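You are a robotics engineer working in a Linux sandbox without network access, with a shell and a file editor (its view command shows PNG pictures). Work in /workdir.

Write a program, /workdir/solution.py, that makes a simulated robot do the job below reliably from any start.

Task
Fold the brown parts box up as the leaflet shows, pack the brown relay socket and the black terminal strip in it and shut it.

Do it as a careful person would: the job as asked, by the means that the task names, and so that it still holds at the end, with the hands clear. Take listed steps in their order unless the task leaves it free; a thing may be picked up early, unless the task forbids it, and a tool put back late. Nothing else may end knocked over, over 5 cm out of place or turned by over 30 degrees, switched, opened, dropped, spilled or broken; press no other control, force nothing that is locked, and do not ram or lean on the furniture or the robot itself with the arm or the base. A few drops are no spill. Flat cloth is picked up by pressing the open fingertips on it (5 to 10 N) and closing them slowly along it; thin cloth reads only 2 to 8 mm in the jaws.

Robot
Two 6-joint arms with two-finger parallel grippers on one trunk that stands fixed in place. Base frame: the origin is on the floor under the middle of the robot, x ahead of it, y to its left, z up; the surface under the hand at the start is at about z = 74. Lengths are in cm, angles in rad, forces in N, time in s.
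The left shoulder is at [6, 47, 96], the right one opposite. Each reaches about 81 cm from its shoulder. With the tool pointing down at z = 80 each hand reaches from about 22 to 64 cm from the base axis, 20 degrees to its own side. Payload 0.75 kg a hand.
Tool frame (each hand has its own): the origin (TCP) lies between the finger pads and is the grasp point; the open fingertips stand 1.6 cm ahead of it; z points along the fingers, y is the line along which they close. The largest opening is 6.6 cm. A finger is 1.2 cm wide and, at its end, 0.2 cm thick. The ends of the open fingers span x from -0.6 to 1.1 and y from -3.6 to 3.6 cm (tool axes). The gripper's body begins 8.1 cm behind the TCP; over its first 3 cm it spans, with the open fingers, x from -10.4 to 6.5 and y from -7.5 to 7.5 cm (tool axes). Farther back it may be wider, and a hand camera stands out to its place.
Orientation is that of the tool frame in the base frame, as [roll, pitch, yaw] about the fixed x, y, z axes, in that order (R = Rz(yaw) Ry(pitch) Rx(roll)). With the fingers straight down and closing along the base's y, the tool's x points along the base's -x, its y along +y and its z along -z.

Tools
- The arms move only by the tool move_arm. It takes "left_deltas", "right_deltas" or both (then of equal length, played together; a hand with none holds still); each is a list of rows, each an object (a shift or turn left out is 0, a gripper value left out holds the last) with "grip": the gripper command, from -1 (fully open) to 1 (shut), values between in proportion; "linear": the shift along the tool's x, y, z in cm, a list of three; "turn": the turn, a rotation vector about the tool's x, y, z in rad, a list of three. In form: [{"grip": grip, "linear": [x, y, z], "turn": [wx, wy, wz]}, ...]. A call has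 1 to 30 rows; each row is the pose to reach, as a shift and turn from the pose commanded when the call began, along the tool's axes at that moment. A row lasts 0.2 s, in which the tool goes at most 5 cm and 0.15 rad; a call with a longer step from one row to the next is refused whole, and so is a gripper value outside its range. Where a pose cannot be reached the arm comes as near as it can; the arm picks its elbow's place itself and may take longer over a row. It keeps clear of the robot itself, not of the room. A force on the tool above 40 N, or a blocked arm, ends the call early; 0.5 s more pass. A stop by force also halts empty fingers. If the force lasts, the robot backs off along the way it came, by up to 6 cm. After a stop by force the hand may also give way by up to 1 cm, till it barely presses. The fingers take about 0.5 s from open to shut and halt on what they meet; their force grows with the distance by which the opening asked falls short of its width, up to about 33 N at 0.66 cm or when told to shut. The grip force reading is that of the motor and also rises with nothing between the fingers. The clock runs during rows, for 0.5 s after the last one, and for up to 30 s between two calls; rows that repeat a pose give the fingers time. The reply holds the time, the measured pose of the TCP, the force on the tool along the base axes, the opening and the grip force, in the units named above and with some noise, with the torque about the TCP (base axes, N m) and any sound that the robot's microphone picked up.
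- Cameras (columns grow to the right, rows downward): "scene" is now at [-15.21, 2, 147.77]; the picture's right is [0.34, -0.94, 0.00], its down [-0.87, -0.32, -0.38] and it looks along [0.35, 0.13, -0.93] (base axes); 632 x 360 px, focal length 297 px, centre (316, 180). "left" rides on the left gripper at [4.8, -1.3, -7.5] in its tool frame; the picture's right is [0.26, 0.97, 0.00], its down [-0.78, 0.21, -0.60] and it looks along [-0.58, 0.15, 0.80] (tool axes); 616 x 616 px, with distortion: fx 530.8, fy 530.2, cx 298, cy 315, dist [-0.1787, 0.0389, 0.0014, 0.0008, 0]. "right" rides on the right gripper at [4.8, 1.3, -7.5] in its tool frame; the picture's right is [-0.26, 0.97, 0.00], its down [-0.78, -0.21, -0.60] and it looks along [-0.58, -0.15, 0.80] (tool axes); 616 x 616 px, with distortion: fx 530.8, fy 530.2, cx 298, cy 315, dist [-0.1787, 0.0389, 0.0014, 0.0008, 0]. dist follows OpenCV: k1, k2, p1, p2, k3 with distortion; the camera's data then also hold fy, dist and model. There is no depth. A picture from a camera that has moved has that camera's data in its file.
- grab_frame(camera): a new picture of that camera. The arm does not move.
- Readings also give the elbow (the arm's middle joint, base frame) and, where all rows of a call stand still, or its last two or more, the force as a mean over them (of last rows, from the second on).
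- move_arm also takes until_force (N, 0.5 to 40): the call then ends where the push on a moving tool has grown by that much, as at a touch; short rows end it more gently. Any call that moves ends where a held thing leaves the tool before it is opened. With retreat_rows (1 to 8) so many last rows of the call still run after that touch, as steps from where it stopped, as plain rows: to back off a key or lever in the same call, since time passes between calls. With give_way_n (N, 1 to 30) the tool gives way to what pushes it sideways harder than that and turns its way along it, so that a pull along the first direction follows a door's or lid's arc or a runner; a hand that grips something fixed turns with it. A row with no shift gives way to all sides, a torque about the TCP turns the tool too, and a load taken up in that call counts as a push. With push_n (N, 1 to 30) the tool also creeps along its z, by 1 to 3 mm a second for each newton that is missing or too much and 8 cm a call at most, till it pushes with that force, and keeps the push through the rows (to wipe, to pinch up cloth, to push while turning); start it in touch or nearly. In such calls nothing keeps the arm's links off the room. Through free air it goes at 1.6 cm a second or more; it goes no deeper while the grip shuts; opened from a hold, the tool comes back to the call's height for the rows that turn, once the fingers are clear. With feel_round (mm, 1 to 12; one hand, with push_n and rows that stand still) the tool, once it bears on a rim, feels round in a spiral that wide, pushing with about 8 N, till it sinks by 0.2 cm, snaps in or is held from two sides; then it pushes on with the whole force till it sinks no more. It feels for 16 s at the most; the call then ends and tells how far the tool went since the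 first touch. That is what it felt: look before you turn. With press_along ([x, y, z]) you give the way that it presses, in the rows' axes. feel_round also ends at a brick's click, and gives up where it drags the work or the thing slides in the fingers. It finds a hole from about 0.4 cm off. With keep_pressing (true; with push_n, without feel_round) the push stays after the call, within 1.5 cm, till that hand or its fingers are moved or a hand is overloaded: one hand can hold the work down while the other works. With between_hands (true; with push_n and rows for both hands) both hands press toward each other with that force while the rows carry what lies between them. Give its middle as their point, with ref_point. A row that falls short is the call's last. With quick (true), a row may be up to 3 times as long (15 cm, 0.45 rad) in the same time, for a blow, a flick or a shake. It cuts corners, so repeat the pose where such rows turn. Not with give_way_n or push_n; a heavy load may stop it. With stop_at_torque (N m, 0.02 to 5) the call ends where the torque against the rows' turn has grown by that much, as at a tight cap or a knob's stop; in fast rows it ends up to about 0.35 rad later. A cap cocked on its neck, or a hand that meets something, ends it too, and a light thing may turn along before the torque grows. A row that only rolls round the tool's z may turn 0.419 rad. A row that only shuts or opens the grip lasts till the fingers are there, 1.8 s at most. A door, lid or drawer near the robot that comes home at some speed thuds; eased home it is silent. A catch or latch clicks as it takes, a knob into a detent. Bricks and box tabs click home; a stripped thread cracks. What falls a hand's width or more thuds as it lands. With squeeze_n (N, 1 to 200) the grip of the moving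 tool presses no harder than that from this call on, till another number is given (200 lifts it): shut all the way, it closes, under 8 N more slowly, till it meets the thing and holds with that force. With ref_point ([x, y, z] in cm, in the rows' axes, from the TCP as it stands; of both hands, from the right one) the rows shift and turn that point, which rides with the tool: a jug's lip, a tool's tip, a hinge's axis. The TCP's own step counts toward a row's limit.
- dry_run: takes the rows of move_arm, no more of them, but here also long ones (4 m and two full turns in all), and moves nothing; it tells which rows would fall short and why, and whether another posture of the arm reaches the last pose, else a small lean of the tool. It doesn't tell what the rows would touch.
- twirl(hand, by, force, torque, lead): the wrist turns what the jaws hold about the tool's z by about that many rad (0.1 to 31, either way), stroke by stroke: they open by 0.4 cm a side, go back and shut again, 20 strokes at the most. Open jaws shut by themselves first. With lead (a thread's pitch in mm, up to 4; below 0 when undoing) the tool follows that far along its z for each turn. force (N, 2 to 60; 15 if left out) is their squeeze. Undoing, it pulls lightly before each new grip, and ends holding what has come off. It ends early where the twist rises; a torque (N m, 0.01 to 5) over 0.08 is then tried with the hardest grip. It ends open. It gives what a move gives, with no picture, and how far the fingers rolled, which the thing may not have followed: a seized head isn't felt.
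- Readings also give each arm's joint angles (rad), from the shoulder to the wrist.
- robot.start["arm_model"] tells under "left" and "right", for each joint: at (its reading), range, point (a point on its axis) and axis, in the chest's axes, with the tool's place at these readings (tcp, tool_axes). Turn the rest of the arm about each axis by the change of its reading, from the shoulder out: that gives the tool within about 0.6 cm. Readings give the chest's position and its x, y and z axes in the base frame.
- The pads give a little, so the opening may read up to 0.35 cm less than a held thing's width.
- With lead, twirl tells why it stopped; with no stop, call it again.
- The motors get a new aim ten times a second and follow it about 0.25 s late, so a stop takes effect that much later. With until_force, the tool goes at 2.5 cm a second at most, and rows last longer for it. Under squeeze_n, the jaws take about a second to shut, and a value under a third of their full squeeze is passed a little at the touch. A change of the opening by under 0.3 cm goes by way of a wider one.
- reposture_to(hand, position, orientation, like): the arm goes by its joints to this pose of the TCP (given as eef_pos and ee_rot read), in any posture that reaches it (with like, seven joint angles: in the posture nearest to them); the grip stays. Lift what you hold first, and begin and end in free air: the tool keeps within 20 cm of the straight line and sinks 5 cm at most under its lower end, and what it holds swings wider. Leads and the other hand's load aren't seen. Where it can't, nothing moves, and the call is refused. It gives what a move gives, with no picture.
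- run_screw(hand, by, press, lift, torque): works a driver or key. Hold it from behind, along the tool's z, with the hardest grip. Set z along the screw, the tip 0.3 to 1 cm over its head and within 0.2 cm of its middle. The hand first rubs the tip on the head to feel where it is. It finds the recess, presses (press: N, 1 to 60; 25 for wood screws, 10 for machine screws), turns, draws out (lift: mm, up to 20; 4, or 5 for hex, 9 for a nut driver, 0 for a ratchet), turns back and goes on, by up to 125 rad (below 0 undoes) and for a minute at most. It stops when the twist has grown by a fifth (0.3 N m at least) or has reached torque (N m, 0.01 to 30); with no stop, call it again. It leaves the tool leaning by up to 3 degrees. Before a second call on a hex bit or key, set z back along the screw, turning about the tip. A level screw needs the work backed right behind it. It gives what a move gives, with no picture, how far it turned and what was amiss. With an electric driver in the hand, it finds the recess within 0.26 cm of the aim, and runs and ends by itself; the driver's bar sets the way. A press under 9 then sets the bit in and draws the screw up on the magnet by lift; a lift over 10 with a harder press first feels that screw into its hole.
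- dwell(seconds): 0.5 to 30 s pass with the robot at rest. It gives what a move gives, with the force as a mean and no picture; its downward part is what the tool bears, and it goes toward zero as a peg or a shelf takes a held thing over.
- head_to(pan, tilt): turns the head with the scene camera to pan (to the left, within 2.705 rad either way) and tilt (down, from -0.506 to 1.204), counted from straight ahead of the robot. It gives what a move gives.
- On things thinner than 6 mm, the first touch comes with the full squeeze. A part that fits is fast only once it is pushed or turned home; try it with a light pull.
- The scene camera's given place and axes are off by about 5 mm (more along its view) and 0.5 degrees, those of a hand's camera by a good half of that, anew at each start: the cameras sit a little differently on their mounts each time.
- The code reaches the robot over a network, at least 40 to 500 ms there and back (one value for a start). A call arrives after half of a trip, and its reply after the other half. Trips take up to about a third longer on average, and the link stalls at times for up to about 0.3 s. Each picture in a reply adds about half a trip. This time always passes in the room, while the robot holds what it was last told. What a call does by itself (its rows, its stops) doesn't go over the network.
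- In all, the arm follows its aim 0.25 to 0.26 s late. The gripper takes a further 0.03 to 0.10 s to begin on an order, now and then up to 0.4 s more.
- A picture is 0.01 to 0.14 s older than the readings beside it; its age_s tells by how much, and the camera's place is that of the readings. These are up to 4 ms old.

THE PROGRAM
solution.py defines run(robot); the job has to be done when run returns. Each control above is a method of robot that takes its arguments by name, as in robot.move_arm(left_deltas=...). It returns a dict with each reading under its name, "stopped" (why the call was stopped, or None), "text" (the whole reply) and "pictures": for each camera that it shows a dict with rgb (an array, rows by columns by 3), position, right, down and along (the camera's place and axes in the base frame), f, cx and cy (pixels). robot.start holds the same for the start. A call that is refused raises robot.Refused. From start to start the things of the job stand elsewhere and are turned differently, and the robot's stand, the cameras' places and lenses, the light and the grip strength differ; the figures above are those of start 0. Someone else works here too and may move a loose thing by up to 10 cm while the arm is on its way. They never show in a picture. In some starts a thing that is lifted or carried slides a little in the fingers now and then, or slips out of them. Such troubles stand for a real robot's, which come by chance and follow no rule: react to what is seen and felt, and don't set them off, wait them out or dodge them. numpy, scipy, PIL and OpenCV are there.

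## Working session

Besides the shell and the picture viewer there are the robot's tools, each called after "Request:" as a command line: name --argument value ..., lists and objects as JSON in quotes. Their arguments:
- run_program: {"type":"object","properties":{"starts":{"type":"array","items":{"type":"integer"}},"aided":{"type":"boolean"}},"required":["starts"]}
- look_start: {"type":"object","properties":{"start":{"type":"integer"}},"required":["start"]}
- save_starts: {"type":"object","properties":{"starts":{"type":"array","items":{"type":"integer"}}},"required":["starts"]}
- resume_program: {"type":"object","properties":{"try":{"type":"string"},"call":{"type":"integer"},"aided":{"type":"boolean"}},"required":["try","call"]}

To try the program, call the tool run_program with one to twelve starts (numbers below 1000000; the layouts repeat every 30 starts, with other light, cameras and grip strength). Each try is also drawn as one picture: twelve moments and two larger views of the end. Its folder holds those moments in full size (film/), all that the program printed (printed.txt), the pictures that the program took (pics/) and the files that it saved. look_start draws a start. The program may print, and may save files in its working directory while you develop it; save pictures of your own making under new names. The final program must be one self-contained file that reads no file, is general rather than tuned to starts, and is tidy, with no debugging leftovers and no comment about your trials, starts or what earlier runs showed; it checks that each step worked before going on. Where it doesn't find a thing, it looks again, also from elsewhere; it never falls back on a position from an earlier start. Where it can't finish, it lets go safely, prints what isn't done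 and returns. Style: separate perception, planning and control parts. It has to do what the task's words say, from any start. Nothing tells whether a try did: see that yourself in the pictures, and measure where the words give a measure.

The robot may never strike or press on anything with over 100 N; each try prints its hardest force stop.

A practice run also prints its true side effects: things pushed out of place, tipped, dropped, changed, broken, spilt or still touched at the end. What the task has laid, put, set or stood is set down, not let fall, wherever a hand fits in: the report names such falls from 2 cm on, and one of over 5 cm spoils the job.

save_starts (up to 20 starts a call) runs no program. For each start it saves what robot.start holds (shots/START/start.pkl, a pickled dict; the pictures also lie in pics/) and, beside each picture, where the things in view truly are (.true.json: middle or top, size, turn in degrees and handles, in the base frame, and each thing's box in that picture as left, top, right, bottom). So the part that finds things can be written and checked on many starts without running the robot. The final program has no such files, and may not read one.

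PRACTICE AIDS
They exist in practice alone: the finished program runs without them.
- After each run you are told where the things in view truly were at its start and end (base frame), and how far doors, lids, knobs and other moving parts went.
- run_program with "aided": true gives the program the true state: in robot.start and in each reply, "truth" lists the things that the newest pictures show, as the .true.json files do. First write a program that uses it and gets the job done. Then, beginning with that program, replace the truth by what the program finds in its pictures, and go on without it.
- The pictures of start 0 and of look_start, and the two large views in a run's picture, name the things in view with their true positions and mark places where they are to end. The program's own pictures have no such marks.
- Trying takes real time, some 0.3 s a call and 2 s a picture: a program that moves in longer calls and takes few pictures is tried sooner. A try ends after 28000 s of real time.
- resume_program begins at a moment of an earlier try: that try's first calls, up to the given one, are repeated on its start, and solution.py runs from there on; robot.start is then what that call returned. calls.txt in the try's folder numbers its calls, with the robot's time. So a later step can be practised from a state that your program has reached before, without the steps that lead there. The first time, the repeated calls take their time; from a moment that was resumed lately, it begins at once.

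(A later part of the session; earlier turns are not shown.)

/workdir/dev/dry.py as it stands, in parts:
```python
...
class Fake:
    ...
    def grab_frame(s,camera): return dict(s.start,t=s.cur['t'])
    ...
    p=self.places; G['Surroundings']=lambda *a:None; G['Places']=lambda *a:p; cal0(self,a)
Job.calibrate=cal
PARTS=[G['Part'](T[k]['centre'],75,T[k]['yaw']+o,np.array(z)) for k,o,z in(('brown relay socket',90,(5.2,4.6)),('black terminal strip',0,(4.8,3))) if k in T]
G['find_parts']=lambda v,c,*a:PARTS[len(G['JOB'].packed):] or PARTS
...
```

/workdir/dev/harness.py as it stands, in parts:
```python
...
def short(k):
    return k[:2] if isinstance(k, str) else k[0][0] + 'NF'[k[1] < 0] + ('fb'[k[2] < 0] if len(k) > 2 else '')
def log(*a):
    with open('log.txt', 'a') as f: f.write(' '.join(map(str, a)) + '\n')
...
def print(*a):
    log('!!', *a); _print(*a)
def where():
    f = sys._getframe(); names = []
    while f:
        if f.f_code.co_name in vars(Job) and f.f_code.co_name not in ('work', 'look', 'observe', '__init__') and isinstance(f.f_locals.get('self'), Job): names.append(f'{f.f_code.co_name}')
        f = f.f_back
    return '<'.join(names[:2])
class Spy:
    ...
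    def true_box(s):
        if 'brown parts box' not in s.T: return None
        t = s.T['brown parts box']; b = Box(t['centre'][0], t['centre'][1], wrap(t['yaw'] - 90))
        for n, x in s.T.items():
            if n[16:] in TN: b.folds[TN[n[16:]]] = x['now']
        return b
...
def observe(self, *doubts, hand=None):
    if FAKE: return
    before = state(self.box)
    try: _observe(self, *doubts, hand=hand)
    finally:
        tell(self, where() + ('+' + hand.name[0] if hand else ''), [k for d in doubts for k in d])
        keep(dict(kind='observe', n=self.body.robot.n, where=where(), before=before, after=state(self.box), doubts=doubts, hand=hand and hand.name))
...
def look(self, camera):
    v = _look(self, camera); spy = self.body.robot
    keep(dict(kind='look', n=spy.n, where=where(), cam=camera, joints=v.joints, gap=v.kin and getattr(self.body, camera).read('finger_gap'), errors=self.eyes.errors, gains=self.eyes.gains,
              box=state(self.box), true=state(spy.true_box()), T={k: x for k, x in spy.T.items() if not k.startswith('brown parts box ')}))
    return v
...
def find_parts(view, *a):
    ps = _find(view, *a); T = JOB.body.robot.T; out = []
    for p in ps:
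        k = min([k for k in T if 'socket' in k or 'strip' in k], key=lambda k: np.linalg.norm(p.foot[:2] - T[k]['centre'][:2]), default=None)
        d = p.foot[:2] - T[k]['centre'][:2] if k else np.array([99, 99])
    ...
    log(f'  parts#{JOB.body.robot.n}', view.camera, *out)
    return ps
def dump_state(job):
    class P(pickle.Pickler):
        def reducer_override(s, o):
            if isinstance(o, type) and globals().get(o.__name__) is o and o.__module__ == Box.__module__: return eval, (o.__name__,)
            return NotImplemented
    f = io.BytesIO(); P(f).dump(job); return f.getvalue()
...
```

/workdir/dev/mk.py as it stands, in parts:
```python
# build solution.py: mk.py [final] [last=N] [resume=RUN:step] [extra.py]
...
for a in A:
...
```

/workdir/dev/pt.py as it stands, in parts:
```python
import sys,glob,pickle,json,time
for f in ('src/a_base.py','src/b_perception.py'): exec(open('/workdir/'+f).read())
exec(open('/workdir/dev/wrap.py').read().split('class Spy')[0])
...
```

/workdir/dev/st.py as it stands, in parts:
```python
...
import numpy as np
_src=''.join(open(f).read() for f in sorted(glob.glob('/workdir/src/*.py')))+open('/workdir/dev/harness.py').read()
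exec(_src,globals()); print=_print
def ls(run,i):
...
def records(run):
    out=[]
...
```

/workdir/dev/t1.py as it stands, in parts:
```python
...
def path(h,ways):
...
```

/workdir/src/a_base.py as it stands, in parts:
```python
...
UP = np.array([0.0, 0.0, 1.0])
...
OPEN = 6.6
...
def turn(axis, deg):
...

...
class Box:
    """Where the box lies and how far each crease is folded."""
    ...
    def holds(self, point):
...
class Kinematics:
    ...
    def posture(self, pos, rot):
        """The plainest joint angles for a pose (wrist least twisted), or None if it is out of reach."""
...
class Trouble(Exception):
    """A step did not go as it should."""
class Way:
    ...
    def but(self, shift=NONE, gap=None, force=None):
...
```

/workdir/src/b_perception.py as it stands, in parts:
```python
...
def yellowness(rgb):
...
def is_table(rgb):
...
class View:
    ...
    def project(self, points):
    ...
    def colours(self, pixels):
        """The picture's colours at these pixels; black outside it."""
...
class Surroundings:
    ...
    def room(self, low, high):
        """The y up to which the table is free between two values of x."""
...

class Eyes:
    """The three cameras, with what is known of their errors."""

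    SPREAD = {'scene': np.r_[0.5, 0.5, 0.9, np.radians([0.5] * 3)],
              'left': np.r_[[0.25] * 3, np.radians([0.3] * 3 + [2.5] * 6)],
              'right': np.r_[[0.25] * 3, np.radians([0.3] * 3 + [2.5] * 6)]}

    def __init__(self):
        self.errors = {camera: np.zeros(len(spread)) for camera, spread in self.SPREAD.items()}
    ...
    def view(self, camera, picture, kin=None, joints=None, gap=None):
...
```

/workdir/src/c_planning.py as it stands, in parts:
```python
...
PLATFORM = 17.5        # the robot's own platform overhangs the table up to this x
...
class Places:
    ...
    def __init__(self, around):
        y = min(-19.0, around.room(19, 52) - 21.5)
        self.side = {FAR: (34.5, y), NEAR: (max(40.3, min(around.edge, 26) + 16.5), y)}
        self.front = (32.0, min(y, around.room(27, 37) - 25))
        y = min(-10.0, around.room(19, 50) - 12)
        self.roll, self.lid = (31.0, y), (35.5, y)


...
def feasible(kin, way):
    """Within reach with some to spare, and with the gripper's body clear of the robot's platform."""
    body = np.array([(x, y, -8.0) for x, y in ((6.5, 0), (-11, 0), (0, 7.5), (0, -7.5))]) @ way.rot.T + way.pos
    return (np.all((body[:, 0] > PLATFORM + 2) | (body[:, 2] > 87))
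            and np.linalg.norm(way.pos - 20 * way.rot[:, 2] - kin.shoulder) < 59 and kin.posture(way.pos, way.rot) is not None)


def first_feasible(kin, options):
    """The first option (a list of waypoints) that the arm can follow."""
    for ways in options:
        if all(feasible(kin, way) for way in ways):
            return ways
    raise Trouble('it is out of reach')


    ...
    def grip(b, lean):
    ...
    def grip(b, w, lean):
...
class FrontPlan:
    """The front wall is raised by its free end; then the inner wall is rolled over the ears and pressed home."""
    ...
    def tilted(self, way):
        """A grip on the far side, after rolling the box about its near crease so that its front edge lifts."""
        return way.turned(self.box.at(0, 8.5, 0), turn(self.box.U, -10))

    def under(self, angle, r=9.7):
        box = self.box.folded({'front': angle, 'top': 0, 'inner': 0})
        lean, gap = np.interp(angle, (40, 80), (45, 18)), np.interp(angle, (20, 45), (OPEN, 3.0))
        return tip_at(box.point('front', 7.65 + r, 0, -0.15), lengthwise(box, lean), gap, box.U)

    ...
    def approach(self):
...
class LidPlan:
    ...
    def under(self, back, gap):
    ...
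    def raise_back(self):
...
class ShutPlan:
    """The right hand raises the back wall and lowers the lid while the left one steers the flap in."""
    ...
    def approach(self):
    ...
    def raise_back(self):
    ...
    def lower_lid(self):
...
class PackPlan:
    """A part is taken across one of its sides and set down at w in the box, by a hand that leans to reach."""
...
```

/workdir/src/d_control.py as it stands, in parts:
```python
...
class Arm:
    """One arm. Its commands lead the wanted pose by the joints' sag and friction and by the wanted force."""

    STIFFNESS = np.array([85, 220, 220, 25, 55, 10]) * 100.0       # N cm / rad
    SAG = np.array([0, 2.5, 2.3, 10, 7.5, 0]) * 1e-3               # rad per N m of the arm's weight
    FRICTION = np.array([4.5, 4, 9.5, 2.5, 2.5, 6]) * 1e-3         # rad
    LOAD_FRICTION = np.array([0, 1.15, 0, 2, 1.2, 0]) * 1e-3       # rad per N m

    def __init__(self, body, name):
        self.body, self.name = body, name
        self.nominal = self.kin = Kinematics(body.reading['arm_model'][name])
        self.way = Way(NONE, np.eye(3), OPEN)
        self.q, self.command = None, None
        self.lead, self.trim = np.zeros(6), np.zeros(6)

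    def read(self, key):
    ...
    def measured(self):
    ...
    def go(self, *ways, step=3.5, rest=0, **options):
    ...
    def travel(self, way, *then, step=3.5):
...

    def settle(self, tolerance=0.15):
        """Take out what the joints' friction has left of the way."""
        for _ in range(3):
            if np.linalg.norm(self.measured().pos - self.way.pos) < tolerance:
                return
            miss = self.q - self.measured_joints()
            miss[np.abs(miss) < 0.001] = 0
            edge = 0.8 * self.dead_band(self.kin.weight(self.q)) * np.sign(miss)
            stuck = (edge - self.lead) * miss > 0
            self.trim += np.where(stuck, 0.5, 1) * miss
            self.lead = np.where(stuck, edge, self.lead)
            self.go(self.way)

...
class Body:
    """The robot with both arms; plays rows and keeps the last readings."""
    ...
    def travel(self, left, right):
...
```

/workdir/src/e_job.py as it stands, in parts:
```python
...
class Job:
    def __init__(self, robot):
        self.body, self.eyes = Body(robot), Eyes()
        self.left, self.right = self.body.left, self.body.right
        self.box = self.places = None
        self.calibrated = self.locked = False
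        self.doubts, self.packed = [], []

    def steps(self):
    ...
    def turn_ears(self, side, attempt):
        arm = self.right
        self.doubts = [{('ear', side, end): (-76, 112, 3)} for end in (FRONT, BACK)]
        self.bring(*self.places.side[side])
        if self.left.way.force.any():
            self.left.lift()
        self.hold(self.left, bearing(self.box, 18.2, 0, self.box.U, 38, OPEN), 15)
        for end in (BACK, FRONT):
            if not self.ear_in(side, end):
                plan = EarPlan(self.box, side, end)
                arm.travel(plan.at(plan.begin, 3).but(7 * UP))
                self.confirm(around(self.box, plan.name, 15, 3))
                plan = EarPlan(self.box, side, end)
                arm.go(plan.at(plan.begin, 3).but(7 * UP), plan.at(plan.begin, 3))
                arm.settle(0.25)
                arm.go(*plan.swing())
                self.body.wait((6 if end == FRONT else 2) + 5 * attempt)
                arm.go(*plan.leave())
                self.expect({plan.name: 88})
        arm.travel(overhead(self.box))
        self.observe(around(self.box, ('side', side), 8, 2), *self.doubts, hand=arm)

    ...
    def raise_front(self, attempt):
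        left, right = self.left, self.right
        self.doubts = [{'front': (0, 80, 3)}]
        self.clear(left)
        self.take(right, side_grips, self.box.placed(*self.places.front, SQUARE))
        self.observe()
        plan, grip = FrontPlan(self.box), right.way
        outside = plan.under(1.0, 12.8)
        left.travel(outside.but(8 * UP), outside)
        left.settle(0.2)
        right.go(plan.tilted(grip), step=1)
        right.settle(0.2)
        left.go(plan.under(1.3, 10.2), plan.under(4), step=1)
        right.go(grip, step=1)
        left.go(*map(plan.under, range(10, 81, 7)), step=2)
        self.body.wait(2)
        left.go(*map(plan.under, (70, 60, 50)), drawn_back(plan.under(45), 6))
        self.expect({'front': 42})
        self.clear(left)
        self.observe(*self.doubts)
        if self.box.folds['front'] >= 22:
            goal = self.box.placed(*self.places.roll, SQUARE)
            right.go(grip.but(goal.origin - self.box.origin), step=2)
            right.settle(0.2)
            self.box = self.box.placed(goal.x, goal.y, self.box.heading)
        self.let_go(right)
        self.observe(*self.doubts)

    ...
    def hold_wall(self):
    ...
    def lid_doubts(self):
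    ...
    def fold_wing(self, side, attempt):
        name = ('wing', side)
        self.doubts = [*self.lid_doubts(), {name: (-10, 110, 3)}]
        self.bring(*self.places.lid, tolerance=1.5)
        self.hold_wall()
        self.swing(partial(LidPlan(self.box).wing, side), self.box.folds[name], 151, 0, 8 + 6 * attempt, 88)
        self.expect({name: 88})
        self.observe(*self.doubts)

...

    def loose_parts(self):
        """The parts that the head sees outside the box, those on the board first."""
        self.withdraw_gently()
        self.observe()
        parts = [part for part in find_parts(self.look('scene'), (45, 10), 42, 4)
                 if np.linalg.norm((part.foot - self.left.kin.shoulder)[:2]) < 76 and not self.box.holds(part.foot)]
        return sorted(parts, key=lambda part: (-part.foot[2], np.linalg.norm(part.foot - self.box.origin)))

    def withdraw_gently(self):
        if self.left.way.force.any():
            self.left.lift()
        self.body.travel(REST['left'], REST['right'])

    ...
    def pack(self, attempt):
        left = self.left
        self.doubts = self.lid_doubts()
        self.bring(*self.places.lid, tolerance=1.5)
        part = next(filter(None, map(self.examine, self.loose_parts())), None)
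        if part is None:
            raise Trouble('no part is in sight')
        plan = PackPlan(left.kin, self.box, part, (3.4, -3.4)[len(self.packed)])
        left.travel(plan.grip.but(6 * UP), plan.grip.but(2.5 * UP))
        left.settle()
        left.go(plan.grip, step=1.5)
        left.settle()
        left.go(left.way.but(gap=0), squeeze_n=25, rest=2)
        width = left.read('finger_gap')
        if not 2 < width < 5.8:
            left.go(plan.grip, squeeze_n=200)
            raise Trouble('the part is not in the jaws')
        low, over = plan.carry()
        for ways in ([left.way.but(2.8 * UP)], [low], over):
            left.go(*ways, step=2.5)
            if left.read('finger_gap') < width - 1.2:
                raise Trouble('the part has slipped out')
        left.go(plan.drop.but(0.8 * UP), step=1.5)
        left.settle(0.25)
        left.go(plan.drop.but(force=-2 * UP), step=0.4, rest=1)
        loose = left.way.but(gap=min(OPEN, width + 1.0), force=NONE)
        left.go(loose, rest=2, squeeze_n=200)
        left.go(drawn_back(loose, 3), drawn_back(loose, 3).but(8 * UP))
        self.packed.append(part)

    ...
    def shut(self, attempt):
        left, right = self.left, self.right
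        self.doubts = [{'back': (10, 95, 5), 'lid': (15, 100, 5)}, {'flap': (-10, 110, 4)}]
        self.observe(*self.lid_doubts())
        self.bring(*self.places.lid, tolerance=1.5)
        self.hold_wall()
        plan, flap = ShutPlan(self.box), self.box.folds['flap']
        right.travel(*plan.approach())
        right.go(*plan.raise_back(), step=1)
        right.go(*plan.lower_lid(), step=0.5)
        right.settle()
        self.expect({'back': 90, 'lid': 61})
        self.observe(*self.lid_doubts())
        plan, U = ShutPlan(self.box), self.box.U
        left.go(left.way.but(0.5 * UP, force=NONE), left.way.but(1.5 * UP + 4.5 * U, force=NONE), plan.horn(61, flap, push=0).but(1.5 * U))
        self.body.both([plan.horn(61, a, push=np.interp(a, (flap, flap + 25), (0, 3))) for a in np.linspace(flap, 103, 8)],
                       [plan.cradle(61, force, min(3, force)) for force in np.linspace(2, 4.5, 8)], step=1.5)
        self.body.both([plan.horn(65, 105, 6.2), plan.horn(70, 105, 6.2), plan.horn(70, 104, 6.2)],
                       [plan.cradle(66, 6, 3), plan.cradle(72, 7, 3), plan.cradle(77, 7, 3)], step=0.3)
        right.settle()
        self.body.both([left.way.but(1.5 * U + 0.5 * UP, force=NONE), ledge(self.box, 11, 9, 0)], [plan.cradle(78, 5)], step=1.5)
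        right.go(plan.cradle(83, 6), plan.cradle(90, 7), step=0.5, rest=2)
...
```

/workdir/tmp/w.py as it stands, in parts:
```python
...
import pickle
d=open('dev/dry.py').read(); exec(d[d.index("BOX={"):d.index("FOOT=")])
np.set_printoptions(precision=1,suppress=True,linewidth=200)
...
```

```bash
cd /workdir && cat > tmp/q2.py <<'E'
import sys; sys.path.insert(0,'/workdir/dev')
from st import *
for run in ('052_start9','052_start17','052_start24'):
    o=[];last=None
    for r in records(run):
        if r['kind']=='look' and r['true'][3]['side',1]>50:
            f=r['true'][3]; v=(round(f['side',1],1),round(f['side',-1],1))
            if last is None or max(abs(v[0]-last[0]),abs(v[1]-last[1]))>0.45: o.append(f"{r['where'][:9]}:{v[0]}/{v[1]}"); last=v
    print(run,*o)
E
python3 tmp/q2.py; for s in 17 24; do grep " shut " runs/052_start$s/moves.txt | cut -c1-125 | head -$([ $s = 17 ] && echo 20 || echo 5); done
```

```text
052_start9 raise_sid:94.0/93.1 confirm<t:86.9/93.0 turn_ears:84.8/93.0 bring<tur:84.8/92.5 confirm<t:84.8/86.6 turn_ears:84.8/89.9 raise_fro:84.8/91.9 roll_inne:90.2/91.3 confirm<t:89.9/90.3 confirm<t:89.9/89.8
052_start17 raise_sid:93.9/92.5 confirm<t:86.9/92.5 turn_ears:85.8/92.5 bring<tur:85.8/93.1 confirm<t:85.8/88.7 turn_ears:85.8/88.0 raise_fro:85.8/92.0 roll_inne:90.5/91.4 raise_bac:90.1/90.8 shut:90.0/90.3
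052_start24 raise_sid:93.8/92.6 confirm<t:85.7/92.5 bring<tur:85.8/93.1 confirm<t:85.8/87.1 turn_ears:85.7/87.9 raise_fro:85.7/92.0 roll_inne:90.4/91.3 raise_bac:89.5/89.7
321 shut r tip[ 35.1 -25.3  80.7] e[ 0.   -0.03  0.09] r[-0.1  0.4 -0.1] F[-1.8, -1.0, 2.2] g0.54 f0.0
322 shut r tip[ 35.7 -17.   80.8] e[ 0.16 -0.22 -0.05] r[-0.3  0.1 -0.4] F[-2.3, -4.1, 2.7] g6.24 f0.1
323 shut r tip[ 35.7 -15.7  80.1] e[ 0.1  -0.23 -0.11] r[-0.1 -0.1 -0.5] F[-1.2, -2.9, -1.3] g6.55 f0.1
324 shut r tip[ 35.7 -15.6  80.2] e[ 0.12 -0.07  0.04] r[-0.1 -0.1 -0. ] F[0.6, -2.0, -2.0] g6.55 f0.0
326 shut l tip[36.1  0.2 81.9] e[-0.15  0.06  0.  ] r[-0.1  0.1  0.3] F[-3.0, 4.2, 1.3] g0.01 f19.4
327 shut l tip[36.4 -3.3 79.9] e[ 0.32  0.41 -0.32] r[0.2 0.5 0.8] F[-3.0, 8.9, -0.6] g0.01 f19.4
327 shut r tip[ 35.7 -15.4  80.6] e[0.09 0.22 0.42] r[0.1 0.  0.2] F[-2.4, -5.7, 5.4] g6.6 f0.4
328 shut l tip[36.2 -3.5 79.8] e[ 0.08  0.17 -0.41] r[0.1 0.5 0.6] F[2.7, 1.1, -2.2] g0.01 f19.5
328 shut r tip[ 35.9 -14.8  80.3] e[0.24 0.36 0.72] r[ 0.9 -0.5 -0.2] F[-4.5, -7.0, 12.2] g6.58 f0.7
329 shut r tip[ 35.9 -15.   79.9] e[0.26 0.21 0.34] r[ 0.2 -0.3 -0.1] F[2.0, -0.4, 12.1] g6.59 f1.3
330 shut r tip[ 35.9 -15.   79.7] e[0.22 0.14 0.2 ] r[ 0.1 -0.4 -0.5] F[2.9, -2.1, 17.0] g6.59 f1.0
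331 shut r tip[ 35.7 -15.2  79.4] e[ 0.02 -0.04 -0.12] r[ 0.  -0.2 -0.4] F[3.6, -1.2, 11.3] g6.59 f1.6
332 shut l tip[36.2  0.9 82.8] e[-0.12  0.08 -0.15] r[ 0.1 -0.2 -0.1] F[3.0, -2.9, -1.8] g0.01 f19.1
332 shut r tip[ 35.  -15.8  78.4] e[-0.62 -0.57 -1.1 ] r[-1.3  1.   0.7] F[-2.0, -2.4, 3.2] g6.56 f0.5
333 shut r tip[ 35.2 -15.3  78.6] e[-0.4  -0.24 -0.33] r[-0.5  0.9  0.4] F[-5.4, -6.1, 14.9] g6.18 f0.3
334 shut l tip[36.  -5.5 80.7] e[-0.07  0.09 -0.16] r[ 0.2 -0.  -0.2] F[-3.1, 4.1, 1.3] g0.01 f19.7
335 shut l tip[36.  -5.5 79.5] e[-0.    0.11 -0.42] r[ 0.7 -0.5 -0.4] F[0.2, -1.1, 8.9] g0.01 f19.7
336 shut l tip[36.1 -5.6 79.5] e[ 0.03  0.02 -0.01] r[ 0.2 -0.9 -0.6] F[-2.9, 8.6, 17.5] g0.01 f19.3
338 shut r tip[ 35.3 -17.1  84.2] e[-0.28 -0.17 -0.4 ] r[-0.5  0.4 -0.1] F[3.1, 3.0, -0.4] g6.18 f0.0
328 shut r tip[ 34.6 -25.2  80.6] e[-0.28 -0.04 -0.11] r[-0.2  0.4  0.3] F[-1.6, -0.3, 1.7] g0.52 f0.1
329 shut r tip[ 35.3 -17.   80.9] e[ 0.15 -0.19 -0.04] r[-0.1 -0.  -0.1] F[-2.0, -3.6, 3.5] g6.27 f0.0
330 shut r tip[ 35.2 -15.5  80.2] e[ 0.03 -0.14  0.07] r[ 0.1 -0.1 -0.3] F[-1.2, -1.7, -0.8] g6.27 f0.4
331 shut r tip[ 35.2 -15.5  80.2] e[ 0.03 -0.11  0.04] r[-0.2 -0.1 -0.3] F[-1.7, -2.9, 3.9] g6.27 f0.3
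333 shut l tip[35.4  0.3 81.4] e[-0.1   0.1  -0.23] r[-0.2  0.1  0.1] F[-2.0, 5.0, 1.4] g0.02 f25.8
```

```bash
cd /workdir && cat > dev/probe.py <<'E'

PROBE = globals().get('PROBE', ('shut',))
_play2 = Body.play
def play2(self, rows, **options):
    try: _play2(self, rows, **options)
    finally:
        if where().split('<')[0] in PROBE:
            self.robot.grab_frame(camera='scene'); t = self.robot.true_box(); arm = list(rows)[-1]; m = arm.measured()
            log(f'   probe#{self.robot.n} {arm.name[0]} e{(m.pos - arm.way.pos).round(1)} F{arm.read("wrist_force")} ({t.x:.1f},{t.y:.1f},{t.heading:.0f},t{self.robot.T["brown parts box"]["tilt"]})', *[f'{short(k)}{t.folds[k]:.0f}' for k in ('back', 'lid', 'flap', ('wing', 1), ('wing', -1), ('side', 1), ('side', -1), ('ear', 1, -1), ('ear', -1, -1))])
Body.play = play2
E
cat > tmp/x.py <<'E'

def shut(self, attempt):
    left, right = self.left, self.right
    self.observe(*self.lid_doubts())
    self.hold_wall()
    plan, flap = ShutPlan(self.box), self.box.folds['flap']
    right.travel(*plan.approach())
    for w in plan.raise_back(): right.go(w, step=1)
    for w in plan.lower_lid(): right.go(w, step=0.5)
    self.look('right'); self.look('left')
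Job.shut = shut; Job.is_shut = lambda s: True
E
python3 dev/mk.py resume=052_start9:14 dev/probe.py tmp/x.py
```

```text
resume 052_start9 call 330
```

Request:
resume_program --try "052_start9" --call 330 --aided true

```text
start 9: the program ran to its end; ended at 726 s after 7 calls; force stops 0; side effects: none; picture: runs/053_start9/film.png
truly, at the start (base frame, cm): brown parts box middle [39.1, -10.1, 74.1], turned -178.0 degrees; brown relay socket middle [35.8, 28.0, 75.9], turned 42.0 degrees; brown parts box inside top [39.2, -10.2, 74.3], turned -178.0 degrees; black terminal strip middle [41.9, 19.5, 75.9], turned 117.0 degrees; brown parts box right side middle [27.2, -10.5, 74.1], turned to -0.0 degrees (shut 90.0, open 0.0); order board middle [39.2, 23.6, 74.5], turned 37.0 degrees; brown parts box inner wall middle [38.5, 6.5, 74.1], turned to -0.0 degrees (shut 90.0, open 0.0); brown parts box right front ear middle [26.9, -0.3, 74.1], turned to -0.0 degrees (shut 90.0, open 0.0); brown parts box wall top middle [38.6, 3.4, 74.1], turned to -0.0 degrees (shut 90.0, open 0.0); brown parts box right back ear middle [27.6, -20.8, 74.1], turned to 0.0 degrees (shut 90.0, open 0.0); brown parts box front wall middle [38.7, 0.4, 74.1], turned to -0.0 degrees (shut 90.0, open 0.0); brown parts box back wall middle [39.5, -20.5, 74.1], turned to -0.0 degrees (shut 90.0, open 0.0); brown parts box left front ear middle [50.6, 0.6, 74.1], turned to -0.0 degrees (shut 90.0, open 0.0); brown parts box left side middle [51.1, -9.6, 74.1], turned to -0.0 degrees (shut 90.0, open 0.0); brown parts box right lid wing middle [29.1, -31.1, 74.1], turned to 0.0 degrees (shut 90.0, open 0.0); brown parts box lid middle [39.9, -30.4, 74.1], turned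 to 0.0 degrees (shut 90.0, open 0.0)
truly, at the end (base frame, cm): brown parts box middle [34.4, -19.6, 74.2], turned 179.0 degrees; brown relay socket middle [38.9, -9.7, 75.3], turned 3.0 degrees; brown parts box inside top [34.4, -19.8, 74.3], turned 179.0 degrees; black terminal strip middle [32.8, -9.9, 75.3], turned 89.0 degrees; brown parts box right lid wing middle [23.2, -40.1, 74.2], turned to 1.1 degrees (shut 90.0, open 0.0); brown parts box lid flap middle [33.9, -49.4, 74.2], turned to 1.2 degrees (shut 90.0, open 0.0); brown parts box lid middle [34.0, -40.0, 74.2], turned to -0.0 degrees (shut 90.0, open 0.0); brown parts box right back ear middle [28.1, -27.1, 76.9], turned to 84.8 degrees (shut 90.0, open 0.0); brown parts box back wall middle [34.2, -30.1, 74.2], turned to -0.3 degrees (shut 90.0, open 0.0); brown parts box left lid wing middle [44.8, -40.5, 74.2], turned to 0.0 degrees (shut 90.0, open 0.0); brown parts box left back ear middle [40.4, -27.2, 76.9], turned to 86.7 degrees (shut 90.0, open 0.0); order board middle [39.4, 23.7, 74.5], turned 38.0 degrees; brown parts box right side middle [25.3, -19.5, 76.9], turned to 91.1 degrees (shut 90.0, open 0.0); brown parts box left side middle [43.5, -19.8, 76.9], turned to 91.2 degrees (shut 90.0, open 0.0); brown parts box right front ear middle [28.3, -11.9, 76.8], turned to 83.8 degrees (shut 90.0, open 0.0); folded blue t-shirt middle [40.1, 79.9, 76.9], turned -179.0 degrees
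truly, parts that move: brown parts box right side turns from 90 (shut) to 0 (open) degrees: -0 at the start, -0 to 157.2 on the way, 91.1 at the end; brown parts box inner wall turns from 90 (shut) to 0 (open) degrees: -0 at the start, -5.5 to 10.5 on the way, -0.7 at the end; brown parts box right front ear turns from 90 (shut) to 0 (open) degrees: -0 at the start, -66.2 to 149.2 on the way, 83.8 at the end; brown parts box wall top turns from 90 (shut) to 0 (open) degrees: -0 at the start, -3.8 to 80.3 on the way, 16.4 at the end; brown parts box right back ear turns from 90 (shut) to 0 (open) degrees: 0 at the start, -63.6 to 151.9 on the way, 84.8 at the end; brown parts box front wall turns from 90 (shut) to 0 (open) degrees: -0 at the start, -0.9 to 91.1 on the way, 3.2 at the end; brown parts box back wall turns from 90 (shut) to 0 (open) degrees: -0 at the start, -1 to 3.1 on the way, -0.3 at the end; brown parts box left front ear turns from 90 (shut) to 0 (open) degrees: -0 at the start, -71.7 to 153.6 on the way, 92.1 at the end
shutting the lid: the box does not look as it should
the box does not look as it should
DONE
```

```bash
cd /workdir && cat > dev/ed.py <<'E'
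A,B,P,C,J=['/workdir/src/'+n for n in ('a_base.py','b_perception.py','c_planning.py','d_control.py','e_job.py')]
def sub(f,a,b):
    s=open(f).read(); assert s.count(a)==1,(f,a,s.count(a)); open(f,'w').write(s.replace(a,b))
def cut(f,a,z,b):
    "replace from the start of a up to (not including) z"
    s=open(f).read(); assert s.count(a)==1,(f,a,s.count(a)); i=s.index(a); j=s.index(z,i+len(a)); open(f,'w').write(s[:i]+b+s[j:])
E
python3 - <<'E'
exec(open('/workdir/dev/ed.py').read())
sub(P,"around.room(27, 37) - 25","around.room(27, 37) - 24")
sub(P,"turn(self.box.U, -10)","turn(self.box.U, -13)")
sub(P,"np.interp(angle, (40, 80), (45, 18))","np.interp(angle, (40, 80), (45, 31))")
sub(J,"plan.under(1.0, 12.8)","plan.under(3.6, 12.8)")
sub(J,"plan.under(1.3, 10.2), plan.under(4), step=1","plan.under(4.5, 10.2), plan.under(7), step=1")
sub(J,"range(10, 81, 7)","range(12, 83, 7)")
cut(P,"    return (np.all((body[:, 0] > PLATFORM","\n\n\ndef first_feasible",'''    if np.any((body[:, 0] < PLATFORM + 2) & (body[:, 2] < 87)) or np.linalg.norm(way.pos - 20 * way.rot[:, 2] - kin.shoulder) > 59:
        return False
    q = kin.posture(way.pos, way.rot)
    return q is not None and q[1] < kin.limits[1, 1] - 0.03''')
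sub(C,'''        for _ in range(3):
            if np.linalg.norm(self.measured().pos - self.way.pos) < tolerance:
                return
''','''        for _ in range(3):
            if not tolerance < self.lag() < self.BLOCKED:
                return
''')
sub(C,'''    def settle(self, tolerance=0.15):''','''    def lag(self):
        return np.linalg.norm(self.measured().pos - self.way.pos)

    def settle(self, tolerance=0.15):''')
sub(C,'''# rad per N m

    def __init__''','''# rad per N m
    BLOCKED = 0.9                                                  # cm of lag that friction alone does not explain

    def __init__''')
sub(J,"0, 8 + 6 * attempt, 88)","0, 25, 88)")
sub(J,'''        right.go(*plan.lower_lid(), step=0.5)
        right.settle()
''','''        right.go(*plan.lower_lid(), step=0.5)
        if right.lag() > right.BLOCKED:
            raise Trouble('the wings do not go in')
        right.settle()
''')
sub(B,'''class Eyes:''','''def is_there(view, part):
    """Whether a close view still shows something colourless in the middle of the part's place."""
    spots = np.reshape(np.meshgrid(*[np.linspace(-0.25, 0.25, 7) * size for size in part.size], [1.0]), (3, -1)).T
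    rgb = view.colours(view.project(spots @ turn(UP, part.heading).T + part.foot))
    rgb = rgb[rgb.sum(axis=1) > 0]
    return len(rgb) < 10 or np.mean((yellowness(rgb) < 0.11) & ~is_table(rgb)) > 0.5


class Eyes:''')
sub(J,'''        self.doubts, self.packed = [], []
''','''        self.doubts, self.packed = [], []      # creases that the present step changes; places of the parts in the box
''')
cut(J,"    def loose_parts(self):","    def withdraw_gently",'''    def loose_parts(self):
        """The parts that the head sees outside the box, those on the board first; notes those inside."""
        self.withdraw_gently()
        self.observe()
        parts = find_parts(self.look('scene'), (45, 10), 42, 4)
        inside = [(part.foot - self.box.origin) @ self.box.rot for part in parts if self.box.holds(part.foot)]
        self.packed = max(inside, self.packed, key=len)
        parts = [part for part in parts
                 if np.linalg.norm((part.foot - self.left.kin.shoulder)[:2]) < 76 and not self.box.holds(part.foot)]
        return sorted(parts, key=lambda part: (-part.foot[2], np.linalg.norm(part.foot - self.box.origin)))

''')
cut(J,"        part = next(filter(None, map(self.examine","        left.go(plan.grip, step=1.5)",'''        parts = self.loose_parts()
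        if len(self.packed) >= 2:
            return
        part = next(filter(None, map(self.examine, parts)), None)
        if part is None:
            raise Trouble('no part is in sight')
        w = -3.4 if self.packed and self.packed[0][1] > 0 else 3.4
        plan = PackPlan(left.kin, self.box, part, w)
        left.travel(plan.grip.but(6 * UP), plan.grip.but(2.5 * UP))
        left.settle()
        if not is_there(self.look('left'), part):
            raise Trouble('the part has been moved')
''')
sub(J,"        self.packed.append(part)","        self.packed.append(np.array([0, w, 0]))")
sub('dev/dry.py',"Job.calibrate=cal\n","Job.calibrate=cal; G['is_there']=lambda *a:True\n")
sub('dev/harness.py',"def dump_state(job):","""_there = is_there
def is_there(view, part):
    spots = np.reshape(np.meshgrid(*[np.linspace(-0.25, 0.25, 7) * size for size in part.size], [1.0]), (3, -1)).T
    rgb = view.colours(view.project(spots @ turn(UP, part.heading).T + part.foot)); rgb = rgb[rgb.sum(axis=1) > 0]
    log(f'  there#{JOB.body.robot.n}', len(rgb), np.mean((yellowness(rgb) < 0.11) & ~is_table(rgb)).round(2)); return _there(view, part)
def dump_state(job):""")
E
python3 dev/mk.py && for s in 6 29 4 0; do (TOL=0.7 python3 dev/dry.py $s | grep -v "fold_wing r~fl\|shut r~" > tmp/dry$s.txt) & [ $s = 29 ] && wait; done; wait; tail -n 8 tmp/dry{6,29,4,0}.txt
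```

```text
==> tmp/dry6.txt <==
!! {'side': {-1: (34.5, -21.5), 1: (40.3, -21.5)}, 'front': (32.0, -21.5), 'roll': (31.0, -12.0), 'lid': (35.5, -12.0)}
!! 74 hold<turn_ears l~part:cam=0.5
!! DONE
dry end t 597.2 calls 202

==> tmp/dry29.txt <==
!! {'side': {-1: (34.5, -19.0), 1: (40.3, -19.0)}, 'front': (32.0, -20.0), 'roll': (31.0, -10.0), 'lid': (35.5, -10.0)}
!! 74 hold<turn_ears l~part:cam=0.5
!! 108 raise_front l~part:finger=0.3
!! DONE
dry end t 594.9 calls 202

==> tmp/dry4.txt <==
!! 74 hold<turn_ears l~part:cam=0.5
!! DONE
dry end t 593.1 calls 202

==> tmp/dry0.txt <==
!! DONE
dry end t 596.0 calls 202
```

```bash
cd /workdir && python3 - <<'E'
exec(open('/workdir/dev/ed.py').read())
sub(P,"around.room(27, 37) - 24","around.room(27, 37) - 25")
sub(J,"self.box.U, 38, OPEN), 15)","self.box.U, 33, OPEN), 15)")
E
python3 dev/mk.py && for s in 6 29; do (TOL=1.2 python3 dev/dry.py $s | grep -v "fold_wing r~fl\|shut r~" > tmp/dry$s.txt) & done; wait; tail -n 12 tmp/dry{6,29}.txt; cat > tmp/q3.py <<'E'
import sys; sys.path.insert(0,'/workdir/dev')
from st import *
k=ls('052_start6',6).left.kin
for y in (-22.5,-24,-25):
    p=FrontPlan(Box(32.3,y,90)); print(y,[round(float(np.linalg.norm(w.pos-20*w.rot[:,2]-k.shoulder)),1) for w in map(p.under,(7,26,40,54,68,82))])
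E
python3 tmp/q3.py; python3 dev/mk.py dev/probe.py
```

```text
==> tmp/dry6.txt <==
!! {'side': {-1: (34.5, -21.5), 1: (40.3, -21.5)}, 'front': (32.0, -21.5), 'roll': (31.0, -12.0), 'lid': (35.5, -12.0)}
!! 81 turn_ears r~d405:d405=0.5
!! 99 turn_ears r~d405:rail=0.2 r~d405:cam=0.3
!! 100 turn_ears r~d405:rail=0.2
!! DONE
dry end t 597.2 calls 202

==> tmp/dry29.txt <==
!! {'side': {-1: (34.5, -19.0), 1: (40.3, -19.0)}, 'front': (32.0, -21.0), 'roll': (31.0, -10.0), 'lid': (35.5, -10.0)}
!! 81 turn_ears r~d405:d405=0.5
!! 99 turn_ears r~d405:rail=0.2 r~d405:cam=0.3
!! 100 turn_ears r~d405:rail=0.2
!! 108 raise_front l~part:finger=1.1
!! DONE
dry end t 594.9 calls 202
-22.5 [47.5, 47.9, 48.3, 50.9, 54.2, 57.5]
-24 [48.8, 49.1, 49.6, 52.2, 55.5, 58.8]
-25 [49.6, 50.0, 50.4, 53.0, 56.3, 59.7]
```

```bash
cd /workdir && python3 - <<'E'
exec(open('/workdir/dev/ed.py').read())
sub(J,"self.box.U, 33, OPEN), 15)","self.box.U, 37, OPEN), 15)")
E
python3 dev/mk.py dev/probe.py
```

```text
(no output)
```

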